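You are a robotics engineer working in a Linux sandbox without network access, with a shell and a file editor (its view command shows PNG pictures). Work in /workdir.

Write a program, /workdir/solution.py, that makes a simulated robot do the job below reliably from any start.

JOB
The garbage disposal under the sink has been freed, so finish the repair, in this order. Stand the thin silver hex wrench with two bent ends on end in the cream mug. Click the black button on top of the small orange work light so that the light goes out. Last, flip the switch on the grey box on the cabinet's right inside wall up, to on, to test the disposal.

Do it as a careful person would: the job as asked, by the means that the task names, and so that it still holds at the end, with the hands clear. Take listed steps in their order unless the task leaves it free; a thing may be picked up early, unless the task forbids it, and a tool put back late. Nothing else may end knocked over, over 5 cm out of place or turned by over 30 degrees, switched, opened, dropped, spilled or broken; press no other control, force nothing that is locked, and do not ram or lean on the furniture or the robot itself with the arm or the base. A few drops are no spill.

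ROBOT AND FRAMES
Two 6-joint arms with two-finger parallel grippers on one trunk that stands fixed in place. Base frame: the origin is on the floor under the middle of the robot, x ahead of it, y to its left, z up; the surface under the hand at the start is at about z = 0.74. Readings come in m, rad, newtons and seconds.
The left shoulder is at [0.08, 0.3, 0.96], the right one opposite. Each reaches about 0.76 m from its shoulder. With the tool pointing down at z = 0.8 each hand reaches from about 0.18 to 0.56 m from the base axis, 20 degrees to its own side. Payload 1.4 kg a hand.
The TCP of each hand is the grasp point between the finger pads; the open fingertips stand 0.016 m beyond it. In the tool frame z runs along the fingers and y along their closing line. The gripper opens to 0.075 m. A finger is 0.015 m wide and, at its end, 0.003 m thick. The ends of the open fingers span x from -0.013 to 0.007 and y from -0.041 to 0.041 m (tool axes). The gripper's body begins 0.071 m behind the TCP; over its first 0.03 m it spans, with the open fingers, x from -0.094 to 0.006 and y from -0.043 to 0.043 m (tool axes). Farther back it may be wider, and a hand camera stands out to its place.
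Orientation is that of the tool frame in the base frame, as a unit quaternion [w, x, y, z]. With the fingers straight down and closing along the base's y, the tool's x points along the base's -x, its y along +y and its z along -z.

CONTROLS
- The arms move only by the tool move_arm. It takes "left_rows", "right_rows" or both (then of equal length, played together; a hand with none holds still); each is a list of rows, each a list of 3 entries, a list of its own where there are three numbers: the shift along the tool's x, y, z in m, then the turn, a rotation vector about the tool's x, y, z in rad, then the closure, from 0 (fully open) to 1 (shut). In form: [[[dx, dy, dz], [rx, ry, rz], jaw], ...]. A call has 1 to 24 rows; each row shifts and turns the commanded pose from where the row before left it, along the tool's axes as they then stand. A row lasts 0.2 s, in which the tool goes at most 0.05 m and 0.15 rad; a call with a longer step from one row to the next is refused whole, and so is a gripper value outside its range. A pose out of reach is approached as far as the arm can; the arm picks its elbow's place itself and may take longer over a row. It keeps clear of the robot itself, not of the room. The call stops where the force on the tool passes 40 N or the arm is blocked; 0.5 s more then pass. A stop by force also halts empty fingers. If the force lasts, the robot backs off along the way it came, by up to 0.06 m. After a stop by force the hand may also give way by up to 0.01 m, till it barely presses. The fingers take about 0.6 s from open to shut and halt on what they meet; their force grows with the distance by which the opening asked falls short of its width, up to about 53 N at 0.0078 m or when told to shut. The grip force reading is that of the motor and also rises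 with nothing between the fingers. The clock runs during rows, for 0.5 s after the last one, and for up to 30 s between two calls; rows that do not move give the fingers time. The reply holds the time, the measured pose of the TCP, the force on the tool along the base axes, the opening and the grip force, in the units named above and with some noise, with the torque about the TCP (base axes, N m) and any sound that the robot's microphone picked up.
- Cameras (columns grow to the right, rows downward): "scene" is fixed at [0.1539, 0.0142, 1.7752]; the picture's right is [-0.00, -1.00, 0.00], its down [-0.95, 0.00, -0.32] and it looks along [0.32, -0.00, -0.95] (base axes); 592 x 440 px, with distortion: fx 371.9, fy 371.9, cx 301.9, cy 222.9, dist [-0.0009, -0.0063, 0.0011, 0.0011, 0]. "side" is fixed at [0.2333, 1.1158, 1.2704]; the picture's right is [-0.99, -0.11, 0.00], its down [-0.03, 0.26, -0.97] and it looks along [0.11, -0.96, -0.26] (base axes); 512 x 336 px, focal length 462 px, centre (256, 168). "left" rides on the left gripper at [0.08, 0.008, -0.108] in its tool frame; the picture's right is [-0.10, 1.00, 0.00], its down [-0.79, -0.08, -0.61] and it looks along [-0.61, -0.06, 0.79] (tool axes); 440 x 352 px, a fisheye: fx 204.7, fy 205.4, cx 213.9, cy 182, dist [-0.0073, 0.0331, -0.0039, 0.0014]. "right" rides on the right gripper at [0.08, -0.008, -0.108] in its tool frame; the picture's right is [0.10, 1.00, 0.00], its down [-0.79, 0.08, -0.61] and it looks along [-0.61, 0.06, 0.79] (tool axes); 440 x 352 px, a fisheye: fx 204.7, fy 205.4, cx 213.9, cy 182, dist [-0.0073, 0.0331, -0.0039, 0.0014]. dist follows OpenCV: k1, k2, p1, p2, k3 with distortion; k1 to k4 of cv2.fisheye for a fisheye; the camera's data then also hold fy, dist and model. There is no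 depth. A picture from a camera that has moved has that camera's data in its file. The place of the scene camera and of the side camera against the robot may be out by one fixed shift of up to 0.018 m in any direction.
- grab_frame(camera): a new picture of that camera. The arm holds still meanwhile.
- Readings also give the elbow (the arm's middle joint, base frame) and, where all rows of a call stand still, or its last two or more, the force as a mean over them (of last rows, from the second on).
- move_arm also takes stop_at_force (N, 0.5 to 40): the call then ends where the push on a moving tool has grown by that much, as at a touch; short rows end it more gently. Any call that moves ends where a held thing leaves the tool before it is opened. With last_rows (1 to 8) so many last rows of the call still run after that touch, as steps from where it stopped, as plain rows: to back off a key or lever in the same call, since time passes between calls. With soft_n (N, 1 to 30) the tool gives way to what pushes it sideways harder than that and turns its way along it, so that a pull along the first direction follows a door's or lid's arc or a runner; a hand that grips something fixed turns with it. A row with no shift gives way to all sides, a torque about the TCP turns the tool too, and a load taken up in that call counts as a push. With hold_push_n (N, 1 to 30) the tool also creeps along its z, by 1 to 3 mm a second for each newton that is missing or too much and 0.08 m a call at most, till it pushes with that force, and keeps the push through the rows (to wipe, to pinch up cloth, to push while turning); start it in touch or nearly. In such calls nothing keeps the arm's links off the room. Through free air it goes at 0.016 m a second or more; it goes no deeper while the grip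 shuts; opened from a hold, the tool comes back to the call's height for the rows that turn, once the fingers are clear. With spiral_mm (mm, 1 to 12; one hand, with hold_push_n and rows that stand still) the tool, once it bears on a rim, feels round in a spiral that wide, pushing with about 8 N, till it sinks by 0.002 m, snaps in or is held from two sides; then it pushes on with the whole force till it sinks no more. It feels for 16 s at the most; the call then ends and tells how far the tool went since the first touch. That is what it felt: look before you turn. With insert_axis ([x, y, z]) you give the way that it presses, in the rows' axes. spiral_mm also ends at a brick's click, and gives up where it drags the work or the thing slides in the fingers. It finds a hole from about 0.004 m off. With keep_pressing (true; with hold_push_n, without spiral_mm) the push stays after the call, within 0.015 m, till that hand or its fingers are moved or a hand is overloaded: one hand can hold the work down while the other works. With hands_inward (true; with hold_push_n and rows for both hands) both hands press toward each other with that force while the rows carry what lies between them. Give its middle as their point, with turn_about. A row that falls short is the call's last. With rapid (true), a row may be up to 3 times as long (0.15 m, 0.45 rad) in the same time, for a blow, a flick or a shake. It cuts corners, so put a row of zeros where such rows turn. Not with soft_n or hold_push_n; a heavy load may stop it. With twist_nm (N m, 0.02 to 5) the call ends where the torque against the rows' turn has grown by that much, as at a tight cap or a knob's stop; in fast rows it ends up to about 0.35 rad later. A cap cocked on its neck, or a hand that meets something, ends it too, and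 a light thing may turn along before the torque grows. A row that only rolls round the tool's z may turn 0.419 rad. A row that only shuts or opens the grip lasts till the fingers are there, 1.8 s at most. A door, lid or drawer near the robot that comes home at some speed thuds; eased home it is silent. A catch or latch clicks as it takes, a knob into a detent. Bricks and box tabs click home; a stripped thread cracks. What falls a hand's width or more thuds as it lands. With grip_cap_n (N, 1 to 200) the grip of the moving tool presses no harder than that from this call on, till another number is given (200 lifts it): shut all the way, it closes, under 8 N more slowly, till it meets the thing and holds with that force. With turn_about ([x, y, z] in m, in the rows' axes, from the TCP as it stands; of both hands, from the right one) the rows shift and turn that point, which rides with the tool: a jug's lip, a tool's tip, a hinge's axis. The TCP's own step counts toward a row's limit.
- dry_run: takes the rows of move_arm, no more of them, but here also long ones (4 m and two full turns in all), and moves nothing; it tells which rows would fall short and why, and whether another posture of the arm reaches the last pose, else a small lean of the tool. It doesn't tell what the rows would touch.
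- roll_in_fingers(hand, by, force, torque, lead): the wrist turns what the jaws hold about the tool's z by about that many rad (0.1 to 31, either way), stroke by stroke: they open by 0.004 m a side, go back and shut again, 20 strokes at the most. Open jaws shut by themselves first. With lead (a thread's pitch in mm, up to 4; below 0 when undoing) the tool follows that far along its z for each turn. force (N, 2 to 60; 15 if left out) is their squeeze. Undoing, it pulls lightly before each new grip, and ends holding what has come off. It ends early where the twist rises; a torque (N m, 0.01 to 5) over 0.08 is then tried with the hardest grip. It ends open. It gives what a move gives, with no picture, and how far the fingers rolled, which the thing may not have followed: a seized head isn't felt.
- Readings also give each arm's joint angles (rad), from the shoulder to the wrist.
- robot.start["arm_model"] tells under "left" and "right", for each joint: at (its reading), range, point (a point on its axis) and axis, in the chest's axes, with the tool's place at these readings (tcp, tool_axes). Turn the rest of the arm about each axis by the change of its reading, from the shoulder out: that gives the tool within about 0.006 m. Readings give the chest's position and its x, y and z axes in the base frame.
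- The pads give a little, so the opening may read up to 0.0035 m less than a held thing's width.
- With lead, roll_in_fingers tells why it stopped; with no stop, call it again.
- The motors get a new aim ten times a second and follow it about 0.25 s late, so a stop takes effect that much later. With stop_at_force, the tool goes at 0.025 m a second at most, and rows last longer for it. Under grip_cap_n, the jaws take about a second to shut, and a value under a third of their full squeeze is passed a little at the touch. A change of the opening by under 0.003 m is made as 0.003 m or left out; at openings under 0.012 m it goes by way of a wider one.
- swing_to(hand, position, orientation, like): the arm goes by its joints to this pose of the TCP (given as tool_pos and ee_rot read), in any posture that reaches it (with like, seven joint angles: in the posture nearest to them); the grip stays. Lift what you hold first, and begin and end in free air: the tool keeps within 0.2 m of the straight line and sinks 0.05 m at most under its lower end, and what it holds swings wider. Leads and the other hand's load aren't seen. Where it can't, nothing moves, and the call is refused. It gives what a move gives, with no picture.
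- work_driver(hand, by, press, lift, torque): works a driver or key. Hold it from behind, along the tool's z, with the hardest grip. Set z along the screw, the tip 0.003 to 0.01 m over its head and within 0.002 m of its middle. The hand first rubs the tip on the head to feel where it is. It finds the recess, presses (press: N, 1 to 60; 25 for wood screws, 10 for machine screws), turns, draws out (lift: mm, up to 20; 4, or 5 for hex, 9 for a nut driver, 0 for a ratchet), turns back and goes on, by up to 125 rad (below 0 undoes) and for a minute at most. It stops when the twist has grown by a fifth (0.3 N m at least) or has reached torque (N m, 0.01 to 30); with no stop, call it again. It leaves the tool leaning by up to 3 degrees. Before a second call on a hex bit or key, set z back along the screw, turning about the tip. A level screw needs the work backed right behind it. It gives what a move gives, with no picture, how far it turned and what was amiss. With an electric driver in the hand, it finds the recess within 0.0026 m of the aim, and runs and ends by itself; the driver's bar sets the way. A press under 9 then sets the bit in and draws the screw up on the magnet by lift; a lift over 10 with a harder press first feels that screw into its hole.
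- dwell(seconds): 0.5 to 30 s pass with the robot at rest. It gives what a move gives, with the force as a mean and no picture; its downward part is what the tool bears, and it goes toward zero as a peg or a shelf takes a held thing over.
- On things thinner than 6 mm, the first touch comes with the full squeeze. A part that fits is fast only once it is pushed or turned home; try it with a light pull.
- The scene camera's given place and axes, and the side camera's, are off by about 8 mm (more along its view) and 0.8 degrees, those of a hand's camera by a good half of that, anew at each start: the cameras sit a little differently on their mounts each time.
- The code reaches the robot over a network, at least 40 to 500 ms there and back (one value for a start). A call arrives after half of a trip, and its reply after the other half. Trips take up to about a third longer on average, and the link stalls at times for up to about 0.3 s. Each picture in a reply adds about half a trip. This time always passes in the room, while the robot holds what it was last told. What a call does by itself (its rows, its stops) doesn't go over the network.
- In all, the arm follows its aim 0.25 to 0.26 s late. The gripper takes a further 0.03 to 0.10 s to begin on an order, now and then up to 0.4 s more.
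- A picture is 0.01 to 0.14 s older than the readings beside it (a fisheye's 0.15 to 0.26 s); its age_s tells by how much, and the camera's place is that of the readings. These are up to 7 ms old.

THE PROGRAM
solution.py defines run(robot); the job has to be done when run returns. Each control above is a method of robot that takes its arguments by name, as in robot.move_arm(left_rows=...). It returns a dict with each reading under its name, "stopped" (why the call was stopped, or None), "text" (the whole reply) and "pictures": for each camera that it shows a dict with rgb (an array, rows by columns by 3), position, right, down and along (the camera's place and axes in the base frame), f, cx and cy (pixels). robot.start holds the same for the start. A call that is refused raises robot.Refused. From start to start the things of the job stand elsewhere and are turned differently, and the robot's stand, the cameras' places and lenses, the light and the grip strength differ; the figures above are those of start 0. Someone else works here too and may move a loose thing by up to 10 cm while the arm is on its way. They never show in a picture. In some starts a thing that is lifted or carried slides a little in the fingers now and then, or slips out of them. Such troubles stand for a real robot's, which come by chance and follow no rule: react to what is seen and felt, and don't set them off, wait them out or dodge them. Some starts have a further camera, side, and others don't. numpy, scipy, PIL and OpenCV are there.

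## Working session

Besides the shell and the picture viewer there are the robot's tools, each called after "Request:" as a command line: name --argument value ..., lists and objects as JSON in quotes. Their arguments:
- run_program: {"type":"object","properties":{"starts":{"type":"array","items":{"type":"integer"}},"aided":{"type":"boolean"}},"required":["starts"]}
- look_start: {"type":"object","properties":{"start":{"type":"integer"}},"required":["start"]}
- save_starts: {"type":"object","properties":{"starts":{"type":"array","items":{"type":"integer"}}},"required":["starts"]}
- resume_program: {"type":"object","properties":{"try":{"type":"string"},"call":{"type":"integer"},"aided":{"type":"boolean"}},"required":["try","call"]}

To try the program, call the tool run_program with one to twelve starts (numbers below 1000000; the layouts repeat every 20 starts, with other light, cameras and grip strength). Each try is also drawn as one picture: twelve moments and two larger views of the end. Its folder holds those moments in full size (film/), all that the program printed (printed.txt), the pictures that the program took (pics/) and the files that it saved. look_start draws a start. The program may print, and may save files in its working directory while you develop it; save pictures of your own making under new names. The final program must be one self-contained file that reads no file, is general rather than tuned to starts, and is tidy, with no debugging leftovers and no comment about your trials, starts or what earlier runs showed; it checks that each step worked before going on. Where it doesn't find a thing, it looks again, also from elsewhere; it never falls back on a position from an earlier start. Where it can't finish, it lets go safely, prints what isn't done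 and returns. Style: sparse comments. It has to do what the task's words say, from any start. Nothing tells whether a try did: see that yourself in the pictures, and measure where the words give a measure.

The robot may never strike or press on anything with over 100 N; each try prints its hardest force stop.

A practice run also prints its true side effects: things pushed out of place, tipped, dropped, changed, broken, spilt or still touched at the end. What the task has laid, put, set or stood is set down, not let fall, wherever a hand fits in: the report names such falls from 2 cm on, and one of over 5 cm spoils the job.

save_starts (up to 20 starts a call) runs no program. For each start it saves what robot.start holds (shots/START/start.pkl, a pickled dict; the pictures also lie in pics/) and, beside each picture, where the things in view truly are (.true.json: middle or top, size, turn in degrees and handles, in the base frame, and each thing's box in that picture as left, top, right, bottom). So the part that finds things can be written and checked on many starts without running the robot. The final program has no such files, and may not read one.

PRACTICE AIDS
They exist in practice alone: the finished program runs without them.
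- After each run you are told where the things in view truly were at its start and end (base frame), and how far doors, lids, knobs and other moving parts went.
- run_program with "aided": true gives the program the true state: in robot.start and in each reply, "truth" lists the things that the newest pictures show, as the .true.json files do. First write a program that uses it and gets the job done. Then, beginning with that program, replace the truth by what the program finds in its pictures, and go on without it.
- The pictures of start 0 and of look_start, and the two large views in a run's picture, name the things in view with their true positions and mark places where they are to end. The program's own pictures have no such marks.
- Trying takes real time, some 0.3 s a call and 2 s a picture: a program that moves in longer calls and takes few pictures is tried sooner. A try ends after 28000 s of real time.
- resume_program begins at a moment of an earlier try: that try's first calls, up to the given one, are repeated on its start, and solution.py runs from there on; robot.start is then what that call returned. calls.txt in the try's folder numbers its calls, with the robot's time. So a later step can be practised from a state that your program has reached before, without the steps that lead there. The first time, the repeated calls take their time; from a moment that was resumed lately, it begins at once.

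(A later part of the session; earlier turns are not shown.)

Request:
run_program --starts '[103,105,108,109,110,111,112,113,114,115,118,119]'

```text
start 103: the program ran to its end; ended at 218 s after 103 calls; force stops 0; side effects: none; picture: runs/018_start103/film.png
truly, at the start (base frame, m): offset hex wrench middle [0.343, 0.034, 0.743], turned 96.0 degrees; mug middle [0.262, -0.186, 0.787], turned 48.0 degrees; work light button middle [0.385, 0.141, 0.825], slid to -0.0 (shut 0.0, open 0.003); disposal switch middle [0.767, -0.089, 1.034], turned to -25.0 degrees (shut -25.0, open 25.0); radish end middle [0.49, -0.334, 0.75], turned -5.0 degrees; radish end middle [0.502, -0.289, 0.751], turned -35.0 degrees; radish end middle [0.502, -0.379, 0.751], turned 25.0 degrees; work light middle [0.385, 0.141, 0.781], turned -90.0 degrees; adjustable spanner middle [0.47, 0.43, 0.748], turned -90.0 degrees; carrot end middle [0.52, -0.176, 0.755], turned -90.0 degrees; scrap bowl middle [0.52, -0.159, 0.774], turned -90.0 degrees; carrot end middle [0.505, -0.15, 0.755], turned -10.0 degrees; carrot end middle [0.535, -0.151, 0.755], turned -50.0 degrees; tongs middle [0.603, -0.385, 0.755], turned -90.0 degrees; water pump pliers middle [0.5, 0.07, 0.748], turned -82.0 degrees; flat screwdriver middle [0.6, 0.101, 0.755], turned -96.0 degrees
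truly, at the end (base frame, m): offset hex wrench middle [0.255, -0.212, 0.799], turned 72.0 degrees; mug middle [0.262, -0.186, 0.787], turned 48.0 degrees; work light button middle [0.385, 0.141, 0.825], slid to -0.0 (shut 0.0, open 0.003); disposal switch middle [0.767, -0.089, 1.046], turned to 25.0 degrees (shut -25.0, open 25.0); adjustable spanner middle [0.47, 0.43, 0.748], turned -90.0 degrees; scrubbing brush middle [0.522, -0.59, 0.782], turned -5.0 degrees; radish end middle [0.502, -0.379, 0.751], turned 25.0 degrees; radish end middle [0.49, -0.334, 0.75], turned -5.0 degrees; radish end middle [0.502, -0.289, 0.751], turned -35.0 degrees; right cabinet door middle [0.657, -0.378, 1.047], turned to 177.0 degrees (shut 0.0, open 178.0); work light middle [0.385, 0.141, 0.781], turned -90.0 degrees
truly, parts that move: work light button slides from 0 (shut) to 3 (open) mm: -0 at the start, -0 to 2.5 on the way, -0 at the end; disposal switch turns from -25 (shut) to 25 (open) degrees: -25 at the start, -25 to 25 on the way, 25 at the end; right cabinet door turns from 0 (shut) to 178 (open) degrees: 177 at the start, 177 to 177 on the way, 177 at the end; tank temperature dial turns from -70 (shut) to 70 (open) degrees: 0 at the start, 0 to 0 on the way, 0 at the end

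start 105: the program ran to its end; ended at 201 s after 95 calls; force stops 0; side effects: none; picture: runs/018_start105/film.png
truly, at the start (base frame, m): offset hex wrench middle [0.345, 0.192, 0.743], turned 52.0 degrees; mug middle [0.403, -0.083, 0.787], turned 162.0 degrees; work light button middle [0.435, 0.312, 0.825], slid to -0.0 (shut 0.0, open 0.003); disposal switch middle [0.817, 0.061, 1.034], turned to -25.0 degrees (shut -25.0, open 25.0); work light middle [0.435, 0.312, 0.781], turned -90.0 degrees; water pump pliers middle [0.55, 0.241, 0.748], turned -82.0 degrees; radish end middle [0.552, -0.208, 0.751], turned 25.0 degrees; radish end middle [0.54, -0.163, 0.75], turned -5.0 degrees; scrubbing brush middle [0.572, -0.44, 0.782], turned -5.0 degrees; radish end middle [0.552, -0.118, 0.751], turned -35.0 degrees; flat screwdriver middle [0.65, 0.272, 0.755], turned -96.0 degrees; tongs middle [0.653, -0.214, 0.755], turned -90.0 degrees; adjustable spanner middle [0.52, 0.58, 0.748], turned -90.0 degrees; carrot end middle [0.555, 0.021, 0.755], turned -10.0 degrees; right cabinet door middle [0.707, -0.228, 1.047], turned to 177.0 degrees (shut 0.0, open 178.0); scrap bowl middle [0.57, 0.012, 0.774], turned -90.0 degrees
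truly, at the end (base frame, m): offset hex wrench middle [0.434, -0.094, 0.799], turned 125.0 degrees; mug middle [0.403, -0.084, 0.787], turned 162.0 degrees; work light button middle [0.435, 0.312, 0.825], slid to -0.0 (shut 0.0, open 0.003); disposal switch middle [0.817, 0.061, 1.046], turned to 25.0 degrees (shut -25.0, open 25.0); work light middle [0.435, 0.312, 0.781], turned -90.0 degrees; adjustable spanner middle [0.52, 0.58, 0.748], turned -90.0 degrees; scrubbing brush middle [0.572, -0.44, 0.782], turned -5.0 degrees
truly, parts that move: work light button slides from 0 (shut) to 3 (open) mm: -0 at the start, -0 to 1.2 on the way, -0 at the end; disposal switch turns from -25 (shut) to 25 (open) degrees: -25 at the start, -25 to 25 on the way, 25 at the end; right cabinet door turns from 0 (shut) to 178 (open) degrees: 177 at the start, 177 to 177 on the way, 177 at the end

start 108: the program ran to its end; ended at 194 s after 94 calls; force stops 0; side effects: none; picture: runs/018_start108/film.png
truly, at the start (base frame, m): offset hex wrench middle [0.316, -0.013, 0.743], turned -180.0 degrees; mug middle [0.364, -0.142, 0.787], turned 63.0 degrees; work light button middle [0.413, 0.2, 0.825], slid to -0.0 (shut 0.0, open 0.003); disposal switch middle [0.767, -0.089, 1.034], turned to -25.0 degrees (shut -25.0, open 25.0); work light middle [0.413, 0.2, 0.781], turned -90.0 degrees; radish end middle [0.518, -0.275, 0.75], turned -5.0 degrees; radish end middle [0.53, -0.32, 0.751], turned 25.0 degrees; adjustable spanner middle [0.47, 0.43, 0.748], turned -90.0 degrees; radish end middle [0.53, -0.23, 0.751], turned -35.0 degrees; water pump pliers middle [0.528, 0.129, 0.748], turned -82.0 degrees; tongs middle [0.63, -0.326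, 0.755], turned -90.0 degrees; carrot end middle [0.548, -0.117, 0.755], turned -90.0 degrees; scrap bowl middle [0.548, -0.1, 0.774], turned -90.0 degrees; carrot end middle [0.533, -0.091, 0.755], turned -10.0 degrees; flat screwdriver middle [0.628, 0.16, 0.755], turned -96.0 degrees; carrot end middle [0.563, -0.092, 0.755], turned -50.0 degrees
truly, at the end (base frame, m): offset hex wrench middle [0.353, -0.142, 0.8], turned -110.0 degrees; mug middle [0.364, -0.142, 0.787], turned 63.0 degrees; work light button middle [0.413, 0.2, 0.825], slid to -0.0 (shut 0.0, open 0.003); disposal switch middle [0.767, -0.089, 1.046], turned to 25.0 degrees (shut -25.0, open 25.0); adjustable spanner middle [0.47, 0.43, 0.748], turned -90.0 degrees; scrubbing brush middle [0.522, -0.59, 0.782], turned -5.0 degrees; sponge middle [0.5, 0.605, 0.756]; work light middle [0.413, 0.2, 0.781], turned -90.0 degrees; right cabinet door middle [0.657, -0.378, 1.047], turned to 177.0 degrees (shut 0.0, open 178.0); radish end middle [0.53, -0.32, 0.751], turned 25.0 degrees
truly, parts that move: work light button slides from 0 (shut) to 3 (open) mm: -0 at the start, -0 to 3 on the way, -0 at the end; disposal switch turns from -25 (shut) to 25 (open) degrees: -25 at the start, -25 to 25 on the way, 25 at the end; right cabinet door turns from 0 (shut) to 178 (open) degrees: 177 at the start, 177 to 177 on the way, 177 at the end; tank temperature dial turns from -70 (shut) to 70 (open) degrees: 0 at the start, 0 to 0 on the way, 0 at the end

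start 109: the program ran to its end; ended at 201 s after 87 calls; force stops 1, the hardest at 40 N; side effects: none; picture: runs/018_start109/film.png
truly, at the start (base frame, m): offset hex wrench middle [0.324, -0.075, 0.743], turned -46.0 degrees; mug middle [0.541, -0.272, 0.787], turned 166.0 degrees; work light button middle [0.313, 0.101, 0.825], slid to -0.0 (shut 0.0, open 0.003); disposal switch middle [0.818, 0.197, 1.034], turned to -25.0 degrees (shut -25.0, open 25.0); flat screwdriver middle [0.494, 0.225, 0.755], turned -51.0 degrees; adjustable spanner middle [0.24, 0.354, 0.748], turned -45.0 degrees; water pump pliers middle [0.445, 0.132, 0.748], turned -37.0 degrees; work light middle [0.313, 0.101, 0.781], turned -45.0 degrees; sponge middle [0.138, 0.499, 0.756]; carrot end middle [0.604, -0.02, 0.755], turned 35.0 degrees; radish end middle [0.7, -0.12, 0.751], turned 10.0 degrees; scrap bowl middle [0.621, -0.016, 0.774], turned -45.0 degrees; radish end middle [0.723, -0.161, 0.75], turned 40.0 degrees; carrot end middle [0.633, -0.028, 0.755], turned -45.0 degrees; carrot end middle [0.625, 0.001, 0.755], turned -5.0 degrees; radish end middle [0.764, -0.184, 0.751], turned 70.0 degrees
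truly, at the end (base frame, m): offset hex wrench middle [0.574, -0.271, 0.801], turned -8.0 degrees; mug middle [0.541, -0.272, 0.787], turned 166.0 degrees; work light button middle [0.313, 0.101, 0.825], slid to -0.0 (shut 0.0, open 0.003); disposal switch middle [0.818, 0.197, 1.046], turned to 25.0 degrees (shut -25.0, open 25.0); sponge middle [0.138, 0.499, 0.756]; adjustable spanner middle [0.24, 0.354, 0.748], turned -45.0 degrees; green cleaner bottle middle [0.387, 0.818, 0.878], turned -173.0 degrees; flat screwdriver middle [0.494, 0.225, 0.755], turned -51.0 degrees
truly, parts that move: work light button slides from 0 (shut) to 3 (open) mm: -0 at the start, -0 to 1.9 on the way, -0 at the end; disposal switch turns from -25 (shut) to 25 (open) degrees: -25 at the start, -25 to 25 on the way, 25 at the end; right cabinet door turns from 0 (shut) to 178 (open) degrees: 177 at the start, 177 to 177 on the way, 177 at the end; tank temperature dial turns from -70 (shut) to 70 (open) degrees: 0 at the start, 0 to 0 on the way, 0 at the end

start 110: the program ran to its end; ended at 306 s after 163 calls; force stops 0; side effects: none; picture: runs/018_start110/film.png
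truly, at the start (base frame, m): offset hex wrench middle [0.563, -0.024, 0.743], turned 47.0 degrees; mug middle [0.343, -0.088, 0.787], turned -5.0 degrees; work light button middle [0.673, 0.058, 0.825], slid to -0.0 (shut 0.0, open 0.003); disposal switch middle [0.762, -0.393, 1.034], turned to -25.0 degrees (shut -25.0, open 25.0); radish end middle [0.412, -0.352, 0.75], turned -50.0 degrees; radish end middle [0.452, -0.329, 0.751], turned -80.0 degrees; radish end middle [0.388, -0.392, 0.751], turned -20.0 degrees; carrot end middle [0.544, -0.262, 0.755], turned -135.0 degrees; scrap bowl middle [0.556, -0.25, 0.774], turned -135.0 degrees; carrot end middle [0.552, -0.233, 0.755], turned -55.0 degrees; tongs middle [0.455, -0.468, 0.755], turned -135.0 degrees; carrot end middle [0.573, -0.254, 0.755], turned -95.0 degrees; right cabinet door middle [0.48, -0.52, 1.047], turned to 177.0 degrees (shut 0.0, open 178.0); scrubbing brush middle [0.235, -0.574, 0.782], turned -50.0 degrees; work light middle [0.673, 0.058, 0.781], turned -135.0 degrees; water pump pliers middle [0.704, -0.073, 0.748], turned -127.0 degrees
truly, at the end (base frame, m): offset hex wrench middle [0.336, -0.084, 0.797], turned -47.0 degrees; mug middle [0.343, -0.088, 0.787], turned -5.0 degrees; work light button middle [0.673, 0.058, 0.825], slid to -0.0 (shut 0.0, open 0.003); disposal switch middle [0.762, -0.393, 1.046], turned to 25.0 degrees (shut -25.0, open 25.0); right cabinet door middle [0.48, -0.52, 1.047], turned to 177.0 degrees (shut 0.0, open 178.0); scrubbing brush middle [0.235, -0.574, 0.782], turned -50.0 degrees; radish end middle [0.388, -0.392, 0.751], turned -20.0 degrees; radish end middle [0.412, -0.352, 0.75], turned -50.0 degrees; tongs middle [0.455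, -0.468, 0.755], turned -135.0 degrees; radish end middle [0.452, -0.329, 0.751], turned -80.0 degrees
truly, parts that move: work light button slides from 0 (shut) to 3 (open) mm: -0 at the start, -0 to 1.2 on the way, -0 at the end; disposal switch turns from -25 (shut) to 25 (open) degrees: -25 at the start, -25 to 25 on the way, 25 at the end; right cabinet door turns from 0 (shut) to 178 (open) degrees: 177 at the start, 177 to 177 on the way, 177 at the end; tank temperature dial turns from -70 (shut) to 70 (open) degrees: 0 at the start, 0 to 0 on the way, 0 at the end
Starting over, as the work light is not where it was.
Starting over, as the work light is not where it was.

start 111: the program ran to its end; ended at 65 s after 16 calls; force stops 0; side effects: none; picture: runs/018_start111/film.png
truly, at the start (base frame, m): offset hex wrench middle [0.283, 0.12, 0.743], turned 174.0 degrees; mug middle [0.326, -0.061, 0.787], turned -113.0 degrees; work light button middle [0.374, 0.2, 0.825], slid to -0.0 (shut 0.0, open 0.003); disposal switch middle [0.717, -0.089, 1.034], turned to -25.0 degrees (shut -25.0, open 25.0); work light middle [0.374, 0.2, 0.781], turned -90.0 degrees; radish end middle [0.479, -0.275, 0.75], turned -5.0 degrees; radish end middle [0.491, -0.32, 0.751], turned 25.0 degrees; radish end middle [0.491, -0.23, 0.751], turned -35.0 degrees; adjustable spanner middle [0.42, 0.43, 0.748], turned -90.0 degrees; water pump pliers middle [0.489, 0.129, 0.748], turned -82.0 degrees; tongs middle [0.591, -0.326, 0.755], turned -90.0 degrees; carrot end middle [0.509, -0.117, 0.755], turned -90.0 degrees; scrap bowl middle [0.509, -0.1, 0.774], turned -90.0 degrees; carrot end middle [0.494, -0.091, 0.755], turned -10.0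 degrees; flat screwdriver middle [0.589, 0.16, 0.755], turned -96.0 degrees; carrot end middle [0.524, -0.092, 0.755], turned -50.0 degrees
truly, at the end (base frame, m): offset hex wrench middle [0.283, 0.12, 0.743], turned 174.0 degrees; mug middle [0.326, -0.061, 0.787], turned -113.0 degrees; work light button middle [0.374, 0.2, 0.825], slid to -0.0 (shut 0.0, open 0.003); disposal switch middle [0.717, -0.089, 1.034], turned to -25.0 degrees (shut -25.0, open 25.0); adjustable spanner middle [0.42, 0.43, 0.748], turned -90.0 degrees; scrubbing brush middle [0.472, -0.59, 0.782], turned -5.0 degrees; sponge middle [0.45, 0.605, 0.756]; right cabinet door middle [0.607, -0.378, 1.047], turned to 177.0 degrees (shut 0.0, open 178.0); work light middle [0.374, 0.2, 0.781], turned -90.0 degrees; radish end middle [0.491, -0.32, 0.751], turned 25.0 degrees; radish end middle [0.479, -0.275, 0.75], turned -5.0 degrees
truly, parts that move: work light button slides from 0 (shut) to 3 (open) mm: -0 at the start, -0 to -0 on the way, -0 at the end; disposal switch turns from -25 (shut) to 25 (open) degrees: -25 at the start, -25 to -25 on the way, -25 at the end; right cabinet door turns from 0 (shut) to 178 (open) degrees: 177 at the start, 177 to 177 on the way, 177 at the end
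Stopped, as the wrench is out of reach. Not done: stand the wrench in the mug; click the work light off; flip the disposal switch on.

start 112: the program ran to its end; ended at 184 s after 95 calls; force stops 1, the hardest at 40 N; side effects: none; picture: runs/018_start112/film.png
truly, at the start (base frame, m): offset hex wrench middle [0.293, 0.01, 0.743], turned -141.0 degrees; mug middle [0.27, -0.146, 0.787], turned -163.0 degrees; work light button middle [0.385, 0.199, 0.825], slid to -0.0 (shut 0.0, open 0.003); disposal switch middle [0.767, -0.039, 1.034], turned to -25.0 degrees (shut -25.0, open 25.0); work light middle [0.385, 0.199, 0.781], turned -90.0 degrees; radish end middle [0.49, -0.276, 0.75], turned -5.0 degrees; radish end middle [0.502, -0.321, 0.751], turned 25.0 degrees; radish end middle [0.502, -0.231, 0.751], turned -35.0 degrees; adjustable spanner middle [0.47, 0.48, 0.748], turned -90.0 degrees; water pump pliers middle [0.5, 0.128, 0.748], turned -82.0 degrees; tongs middle [0.603, -0.327, 0.755], turned -90.0 degrees; carrot end middle [0.52, -0.118, 0.755], turned -90.0 degrees; scrap bowl middle [0.52, -0.101, 0.774], turned -90.0 degrees; carrot end middle [0.505, -0.092, 0.755], turned -10.0 degrees; flat screwdriver middle [0.6, 0.159, 0.755], turned -96.0 degrees; carrot end middle [0.535, -0.093, 0.755], turned -50.0 degrees
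truly, at the end (base frame, m): offset hex wrench middle [0.3, -0.154, 0.801], turned 104.0 degrees; mug middle [0.27, -0.146, 0.787], turned -163.0 degrees; work light button middle [0.385, 0.199, 0.825], slid to -0.0 (shut 0.0, open 0.003); disposal switch middle [0.767, -0.039, 1.046], turned to 25.0 degrees (shut -25.0, open 25.0); adjustable spanner middle [0.47, 0.48, 0.748], turned -90.0 degrees; scrubbing brush middle [0.522, -0.54, 0.782], turned -5.0 degrees; work light middle [0.385, 0.199, 0.781], turned -90.0 degrees; radish end middle [0.502, -0.321, 0.751], turned 25.0 degrees; sponge middle [0.5, 0.655, 0.756]; radish end middle [0.49, -0.276, 0.75], turned -5.0 degrees
truly, parts that move: work light button slides from 0 (shut) to 3 (open) mm: -0 at the start, -0 to 1.7 on the way, -0 at the end; disposal switch turns from -25 (shut) to 25 (open) degrees: -25 at the start, -25 to 25 on the way, 25 at the end; right cabinet door turns from 0 (shut) to 178 (open) degrees: 177 at the start, 177 to 177 on the way, 177 at the end; tank temperature dial turns from -70 (shut) to 70 (open) degrees: 0 at the start, 0 to 0 on the way, 0 at the end

start 113: the program ran to its end; ended at 172 s after 80 calls; force stops 0; side effects: none; picture: runs/018_start113/film.png
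truly, at the start (base frame, m): offset hex wrench middle [0.328, -0.045, 0.743], turned -39.0 degrees; mug middle [0.377, -0.28, 0.787], turned -65.0 degrees; work light button middle [0.475, 0.15, 0.825], slid to -0.0 (shut 0.0, open 0.003); disposal switch middle [0.817, -0.139, 1.034], turned to -25.0 degrees (shut -25.0, open 25.0); adjustable spanner middle [0.52, 0.38, 0.748], turned -90.0 degrees; work light middle [0.475, 0.15, 0.781], turned -90.0 degrees; radish end middle [0.58, -0.325, 0.75], turned -5.0 degrees; radish end middle [0.592, -0.28, 0.751], turned -35.0 degrees; radish end middle [0.592, -0.37, 0.751], turned 25.0 degrees; carrot end middle [0.61, -0.167, 0.755], turned -90.0 degrees; scrap bowl middle [0.61, -0.15, 0.774], turned -90.0 degrees; carrot end middle [0.595, -0.141, 0.755], turned -10.0 degrees; carrot end middle [0.625, -0.142, 0.755], turned -50.0 degrees; water pump pliers middle [0.59, 0.079, 0.748], turned -82.0 degrees; sponge middle [0.55, 0.555, 0.756]; tongs middle [0.692, -0.376, 0.755], turned -90.0 degrees
truly, at the end (base frame, m): offset hex wrench middle [0.388, -0.256, 0.801], turned -22.0 degrees; mug middle [0.377, -0.28, 0.787], turned -66.0 degrees; work light button middle [0.475, 0.15, 0.825], slid to -0.0 (shut 0.0, open 0.003); disposal switch middle [0.817, -0.139, 1.046], turned to 25.0 degrees (shut -25.0, open 25.0); adjustable spanner middle [0.52, 0.38, 0.748], turned -90.0 degrees; sponge middle [0.55, 0.555, 0.756]
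truly, parts that move: work light button slides from 0 (shut) to 3 (open) mm: -0 at the start, -0 to 1.9 on the way, -0 at the end; disposal switch turns from -25 (shut) to 25 (open) degrees: -25 at the start, -25 to 25 on the way, 25 at the end; right cabinet door turns from 0 (shut) to 178 (open) degrees: 177 at the start, 177 to 177 on the way, 177 at the end; tank temperature dial turns from -70 (shut) to 70 (open) degrees: 0 at the start, 0 to 0 on the way, 0 at the end

start 114: the program ran to its end; ended at 162 s after 86 calls; force stops 0; side effects: none; picture: runs/018_start114/film.png
truly, at the start (base frame, m): offset hex wrench middle [0.373, -0.084, 0.743], turned -83.0 degrees; mug middle [0.568, -0.211, 0.787], turned 109.0 degrees; work light button middle [0.37, 0.104, 0.825], slid to -0.0 (shut 0.0, open 0.003); disposal switch middle [0.818, 0.197, 1.034], turned to -25.0 degrees (shut -25.0, open 25.0); flat screwdriver middle [0.55, 0.228, 0.755], turned -51.0 degrees; adjustable spanner middle [0.24, 0.354, 0.748], turned -45.0 degrees; work light middle [0.37, 0.104, 0.781], turned -45.0 degrees; water pump pliers middle [0.501, 0.135, 0.748], turned -37.0 degrees; sponge middle [0.138, 0.499, 0.756]; carrot end middle [0.661, -0.017, 0.755], turned 35.0 degrees; scrap bowl middle [0.677, -0.013, 0.774], turned -45.0 degrees; carrot end middle [0.689, -0.025, 0.755], turned -45.0 degrees; radish end middle [0.757, -0.117, 0.751], turned 10.0 degrees; radish end middle [0.78, -0.158, 0.75], turned 40.0 degrees; carrot end middle [0.682, 0.004, 0.755], turned -5.0 degrees
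truly, at the end (base frame, m): offset hex wrench middle [0.588, -0.223, 0.799], turned -14.0 degrees; mug middle [0.569, -0.211, 0.787], turned 109.0 degrees; work light button middle [0.37, 0.104, 0.825], slid to -0.0 (shut 0.0, open 0.003); disposal switch middle [0.818, 0.197, 1.046], turned to 25.0 degrees (shut -25.0, open 25.0); sponge middle [0.138, 0.499, 0.756]; adjustable spanner middle [0.24, 0.354, 0.748], turned -45.0 degrees; dish cloth middle [0.046, 0.68, 0.741], its own corners [[-0.135, 0.682, 0.741], [0.037, 0.505, 0.741], [0.218, 0.676, 0.741], [0.047, 0.854, 0.742]], 100% lying open; green cleaner bottle middle [0.387, 0.818, 0.878], turned -173.0 degrees
truly, parts that move: work light button slides from 0 (shut) to 3 (open) mm: -0 at the start, -0 to 2.2 on the way, -0 at the end; disposal switch turns from -25 (shut) to 25 (open) degrees: -25 at the start, -25 to 25 on the way, 25 at the end; right cabinet door turns from 0 (shut) to 178 (open) degrees: 177 at the start, 177 to 177 on the way, 177 at the end; tank temperature dial turns from -70 (shut) to 70 (open) degrees: 0 at the start, 0 to 0 on the way, 0 at the end

start 115: the program ran to its end; ended at 206 s after 91 calls; force stops 0; side effects: none; picture: runs/018_start115/film.png
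truly, at the start (base frame, m): offset hex wrench middle [0.279, 0.23, 0.743], turned -4.0 degrees; mug middle [0.281, -0.102, 0.787], turned -58.0 degrees; work light button middle [0.357, 0.35, 0.825], slid to -0.0 (shut 0.0, open 0.003); disposal switch middle [0.817, 0.061, 1.034], turned to -25.0 degrees (shut -25.0, open 25.0); work light middle [0.357, 0.35, 0.781], turned -90.0 degrees; water pump pliers middle [0.472, 0.279, 0.748], turned -82.0 degrees; radish end middle [0.474, -0.17, 0.751], turned 25.0 degrees; flat screwdriver middle [0.572, 0.31, 0.755], turned -96.0 degrees; radish end middle [0.462, -0.125, 0.75], turned -5.0 degrees; scrubbing brush middle [0.572, -0.44, 0.782], turned -5.0 degrees; tongs middle [0.575, -0.176, 0.755], turned -90.0 degrees; radish end middle [0.474, -0.08, 0.751], turned -35.0 degrees; carrot end middle [0.477, 0.059, 0.755], turned -10.0 degrees; scrap bowl middle [0.492, 0.05, 0.774], turned -90.0 degrees; carrot end middle [0.507, 0.058, 0.755], turned -50.0 degrees; carrot end middle [0.492, 0.033, 0.755], turned -90.0 degrees
truly, at the end (base frame, m): offset hex wrench middle [0.281, -0.094, 0.798], turned -75.0 degrees; mug middle [0.281, -0.102, 0.787], turned -58.0 degrees; work light button middle [0.357, 0.35, 0.825], slid to -0.0 (shut 0.0, open 0.003); disposal switch middle [0.817, 0.061, 1.046], turned to 25.0 degrees (shut -25.0, open 25.0); work light middle [0.357, 0.35, 0.781], turned -90.0 degrees; water pump pliers middle [0.472, 0.279, 0.748], turned -82.0 degrees; adjustable spanner middle [0.52, 0.58, 0.748], turned -90.0 degrees; scrubbing brush middle [0.572, -0.44, 0.782], turned -5.0 degrees
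truly, parts that move: work light button slides from 0 (shut) to 3 (open) mm: -0 at the start, -0 to 2 on the way, -0 at the end; disposal switch turns from -25 (shut) to 25 (open) degrees: -25 at the start, -25 to 25 on the way, 25 at the end; right cabinet door turns from 0 (shut) to 178 (open) degrees: 177 at the start, 177 to 177 on the way, 177 at the end

start 118: the program ran to its end; ended at 722 s after 266 calls; force stops 0; side effects: none; picture: runs/018_start118/film.png
truly, at the start (base frame, m): offset hex wrench middle [0.31, 0.007, 0.743], turned 137.0 degrees; mug middle [0.337, -0.181, 0.787], turned -70.0 degrees; work light button middle [0.435, 0.117, 0.825], slid to -0.0 (shut 0.0, open 0.003); disposal switch middle [0.817, -0.139, 1.034], turned to -25.0 degrees (shut -25.0, open 25.0); adjustable spanner middle [0.52, 0.38, 0.748], turned -90.0 degrees; radish end middle [0.54, -0.358, 0.75], turned -5.0 degrees; radish end middle [0.552, -0.313, 0.751], turned -35.0 degrees; work light middle [0.435, 0.117, 0.781], turned -90.0 degrees; radish end middle [0.552, -0.403, 0.751], turned 25.0 degrees; carrot end middle [0.57, -0.2, 0.755], turned -90.0 degrees; scrap bowl middle [0.57, -0.183, 0.774], turned -90.0 degrees; carrot end middle [0.555, -0.174, 0.755], turned -10.0 degrees; carrot end middle [0.585, -0.175, 0.755], turned -50.0 degrees; tongs middle [0.653, -0.409, 0.755], turned -90.0 degrees; water pump pliers middle [0.55, 0.046, 0.748], turned -82.0 degrees; sponge middle [0.55, 0.555, 0.756]
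truly, at the end (base frame, m): offset hex wrench middle [0.377, -0.012, 0.743], turned 140.0 degrees; mug middle [0.332, -0.185, 0.787], turned -69.0 degrees; work light button middle [0.435, 0.117, 0.825], slid to -0.0 (shut 0.0, open 0.003); disposal switch middle [0.817, -0.139, 1.034], turned to -25.0 degrees (shut -25.0, open 25.0); scrap bowl middle [0.57, -0.183, 0.774], turned -90.0 degrees; carrot end middle [0.555, -0.174, 0.755], turned -10.0 degrees; carrot end middle [0.585, -0.175, 0.755], turned -50.0 degrees; carrot end middle [0.57, -0.2, 0.755], turned -90.0 degrees; right cabinet door middle [0.707, -0.428, 1.047], turned to 177.0 degrees (shut 0.0, open 178.0); radish end middle [0.552, -0.313, 0.751], turned -35.0 degrees; water pump pliers middle [0.55, 0.046, 0.748], turned -82.0 degrees; radish end middle [0.54, -0.358, 0.75], turned -5.0 degrees; work light middle [0.435, 0.117, 0.781], turned -90.0 degrees; flat screwdriver middle [0.65, 0.077, 0.755], turned -96.0 degrees; radish end middle [0.552, -0.403, 0.751], turned 25.0 degrees; tongs middle [0.653, -0.409, 0.755], turned -90.0 degrees
truly, parts that move: work light button slides from 0 (shut) to 3 (open) mm: -0 at the start, -0 to -0 on the way, -0 at the end; disposal switch turns from -25 (shut) to 25 (open) degrees: -25 at the start, -25 to -25 on the way, -25 at the end; right cabinet door turns from 0 (shut) to 178 (open) degrees: 177 at the start, 177 to 177 on the way, 177 at the end
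Starting over, as the wrench is not where it was.
Starting over, as the wrench is not where it was.
Starting over, as the wrench is not where it was.
Starting over, as the wrench is not where it was.
Starting over, as the wrench is not where it was.
Starting over, as the wrench is not where it was.
Starting over, as the wrench is not where it was.
Stopped, as the wrench would not stay in hand. Not done: stand the wrench in the mug; click the work light off; flip the disposal switch on.

start 119: the program ran to its end; ended at 162 s after 90 calls; force stops 0; side effects: none; picture: runs/018_start119/film.png
truly, at the start (base frame, m): offset hex wrench middle [0.344, -0.074, 0.743], turned -170.0 degrees; mug middle [0.549, -0.145, 0.787], turned 87.0 degrees; work light button middle [0.312, 0.162, 0.825], slid to -0.0 (shut 0.0, open 0.003); disposal switch middle [0.747, 0.268, 1.034], turned to -25.0 degrees (shut -25.0, open 25.0); flat screwdriver middle [0.492, 0.286, 0.755], turned -51.0 degrees; water pump pliers middle [0.443, 0.193, 0.748], turned -37.0 degrees; work light middle [0.312, 0.162, 0.781], turned -45.0 degrees; adjustable spanner middle [0.17, 0.424, 0.748], turned -45.0 degrees; carrot end middle [0.624, 0.062, 0.755], turned -5.0 degrees; carrot end middle [0.603, 0.041, 0.755], turned 35.0 degrees; scrap bowl middle [0.619, 0.045, 0.774], turned -45.0 degrees; carrot end middle [0.631, 0.033, 0.755], turned -45.0 degrees; radish end middle [0.722, -0.1, 0.75], turned 40.0 degrees; radish end middle [0.699, -0.059, 0.751], turned 10.0 degrees; radish end middle [0.762, -0.123, 0.751], turned 70.0 degrees; sponge middle [0.067, 0.569, 0.756]
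truly, at the end (base frame, m): offset hex wrench middle [0.559, -0.153, 0.8], turned -169.0 degrees; mug middle [0.549, -0.146, 0.787], turned 87.0 degrees; work light button middle [0.312, 0.162, 0.825], slid to -0.0 (shut 0.0, open 0.003); disposal switch middle [0.747, 0.268, 1.046], turned to 25.0 degrees (shut -25.0, open 25.0); adjustable spanner middle [0.17, 0.424, 0.748], turned -45.0 degrees; sponge middle [0.067, 0.569, 0.756]; work light middle [0.312, 0.162, 0.781], turned -45.0 degrees; flat screwdriver middle [0.492, 0.286, 0.755], turned -51.0 degrees; white bottle cap middle [0.316, 0.889, 1.009], turned -173.0 degrees
truly, parts that move: work light button slides from 0 (shut) to 3 (open) mm: -0 at the start, -0 to 1.3 on the way, -0 at the end; disposal switch turns from -25 (shut) to 25 (open) degrees: -25 at the start, -25 to 25 on the way, 25 at the end; right cabinet door turns from 0 (shut) to 178 (open) degrees: 177 at the start, 177 to 177 on the way, 177 at the end; tank temperature dial turns from -70 (shut) to 70 (open) degrees: 0 at the start, 0 to 0 on the way, 0 at the end
```

```bash
cd /workdir/dev; cat rep.sh; ls /workdir/runs | tail -20; wc -l p*.py; bash rep.sh 018 2>&1 | head -150
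```

```text
# rep.sh runprefix : compact report
for d in $(ls -d /workdir/runs/$1_start* | sort -V); do echo "== $(basename $d)"; grep -E "STOP|MOVED|!!|heard|dimming|lever_is|new_in|choose|resting|Trace|Error|^ *[0-9.]+ end|sink" $d/dbg.txt | sed -E 's/ [0-9.]+s$//; s/^ *[0-9.]+ +(-- )?//; s/STOP move_arm stopped in row [0-9]+ \((left|right) hand\)://; s/; the commanded.*//; s/ F \[.*//' | cut -c1-70 | tr '\n' '|'; echo; done
014_start17
014_start2
014_start4
014_start6
014_start7
015_start17
016_start17
017_start17
018_start103
018_start105
018_start108
018_start109
018_start110
018_start111
018_start112
018_start113
018_start114
018_start115
018_start118
018_start119
  269 p1_geom.py
  253 p2a_view.py
   79 p2b_switch.py
  298 p2c_things.py
  169 p3_plan.py
  257 p4_robot.py
  145 p5_wrench.py
   53 p6_light.py
   70 p7_flip.py
   28 p8_main.py
   29 probe1.py
 1650 total
== 018_start103
choose left end 99 angle 3 merit 4.99|sink left 0,0,-4|sink left 0,-2,-2|new_in_mouth 0.443|heard: click|sink left 1,0,0|#28 dimming 0.0140| the arm was blocked (hand on something outside)|heard: click|#34 lever_is_up hand 0.6583|end|
== 018_start105
choose left end 51 angle 10 merit 5.46|sink left 0,0,-4|sink left 2,-1,-1|new_in_mouth 0.449|heard: click|sink left 1,0,-1|#22 dimming 0.0137| the arm was blocked (hand on something outside)|heard: click|#28 lever_is_up hand 0.5235|end|
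== 018_start108
choose right end 180 angle 6 merit 5.15|sink left 0,0,6|sink left 3,2,4|new_in_mouth 0.155|heard: click|sink left 0,0,-2|#22 dimming 0.0138|heard: click|#28 lever_is_up hand 0.6374|end|
== 018_start109
choose right end 135 angle 14 merit 5.24|sink left -2,-1,3|sink left 5,0,1|new_in_mouth 0.340|heard: click|sink left -1,0,-4|#22 dimming 0.0126| the force on the tool passed its limit at 40 N (the readings are from|heard: click|#28 lever_is_up hand 0.6279|end|
== 018_start110
choose right end 228 angle -36 merit 3.01|sink left 0,-1,3|resting_place 485,0,743 255|sink left 1,2,2|new_in_mouth 0.005|choose left end 255 angle 14 merit 5.64|sink left 0,-1,4|sink left 1,-1,0|new_in_mouth 0.326|!! press_button the work light is not where it was|#29 dimming 0.0000|!! press_button the work light is not where it was|#35 dimming 0.0000|heard: click|sink left 0,1,5|#41 dimming 0.0140| the arm was blocked (hand on something outside)|heard: click|#47 lever_is_up hand 0.6487|end|
== 018_start111
choose right end 174 angle -6 merit 2.75|choose right end 174 angle -12 merit 2.29|choose right end 354 angle -12 merit 2.26|!! choose the wrench is out of reach|!! take_wrench the wrench is out of reach|!! stand_wrench the wrench is out of reach|end|
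== 018_start112
choose left end 219 angle 6 merit 5.31|sink left 1,-2,3|sink left 2,-3,-4|new_in_mouth 0.509|heard: click|sink left 0,0,1|#28 dimming 0.0133| the force on the tool passed its limit at 40 N (the readings are from|heard: click|#34 lever_is_up hand 0.6083|end|
== 018_start113
choose right end 144 angle 14 merit 5.40|sink left 0,0,1|sink left 3,0,3|new_in_mouth 0.376|heard: click|sink left 0,0,1|#22 dimming 0.0143| the arm was blocked (hand on something outside)|heard: click|#28 lever_is_up hand 0.6670|end|
== 018_start114
choose right end 99 angle 10 merit 5.32|sink left -2,1,-4|sink left 3,1,-2|new_in_mouth 0.405|heard: click|sink left 0,0,1|#22 dimming 0.0140|heard: click|#28 lever_is_up hand 0.5996|end|
== 018_start115
choose left end 177 angle 14 merit 5.61|sink left 0,0,8|sink left 2,-3,-3|new_in_mouth 0.562|heard: click|sink left 0,0,-2|#22 dimming 0.0123| the arm was blocked (hand on something outside)|heard: click|#28 lever_is_up hand 0.5409|end|
== 018_start118
choose right end 318 angle 6 merit 4.79|sink left 1,1,2|sink left 21,-69,481|resting_place 385,-50,743 315|sink left 6,-1,4|new_in_mouth 0.012|choose right end 318 angle 14 merit 5.48|!! take_wrench the wrench is not where it was|new_in_mouth 0.011|choose right end 318 angle 18 merit 5.48|!! take_wrench the wrench is not where it was|new_in_mouth 0.010|choose right end 318 angle 10 merit 5.39|!! take_wrench the wrench is not where it was|new_in_mouth 0.011|choose right end 318 angle 6 merit 5.15|!! take_wrench the wrench is not where it was|new_in_mouth 0.009|choose right end 318 angle 3 merit 4.85|!! take_wrench the wrench is not where it was|new_in_mouth 0.056|choose right end 321 angle 14 merit 5.45|!! take_wrench the wrench is not where it was|new_in_mouth 0.015|choose right end 141 angle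 10 merit 5.28|!! take_wrench the wrench is not where it was|new_in_mouth 0.028|!! stand_wrench the wrench would not stay in hand|end|
== 018_start119
choose right end 192 angle 6 merit 5.18|sink left 0,0,2|sink left 4,2,-2|new_in_mouth 0.406|heard: click|sink left 0,0,0|#22 dimming 0.0137|heard: click|#28 lever_is_up hand 0.6335|end|
```

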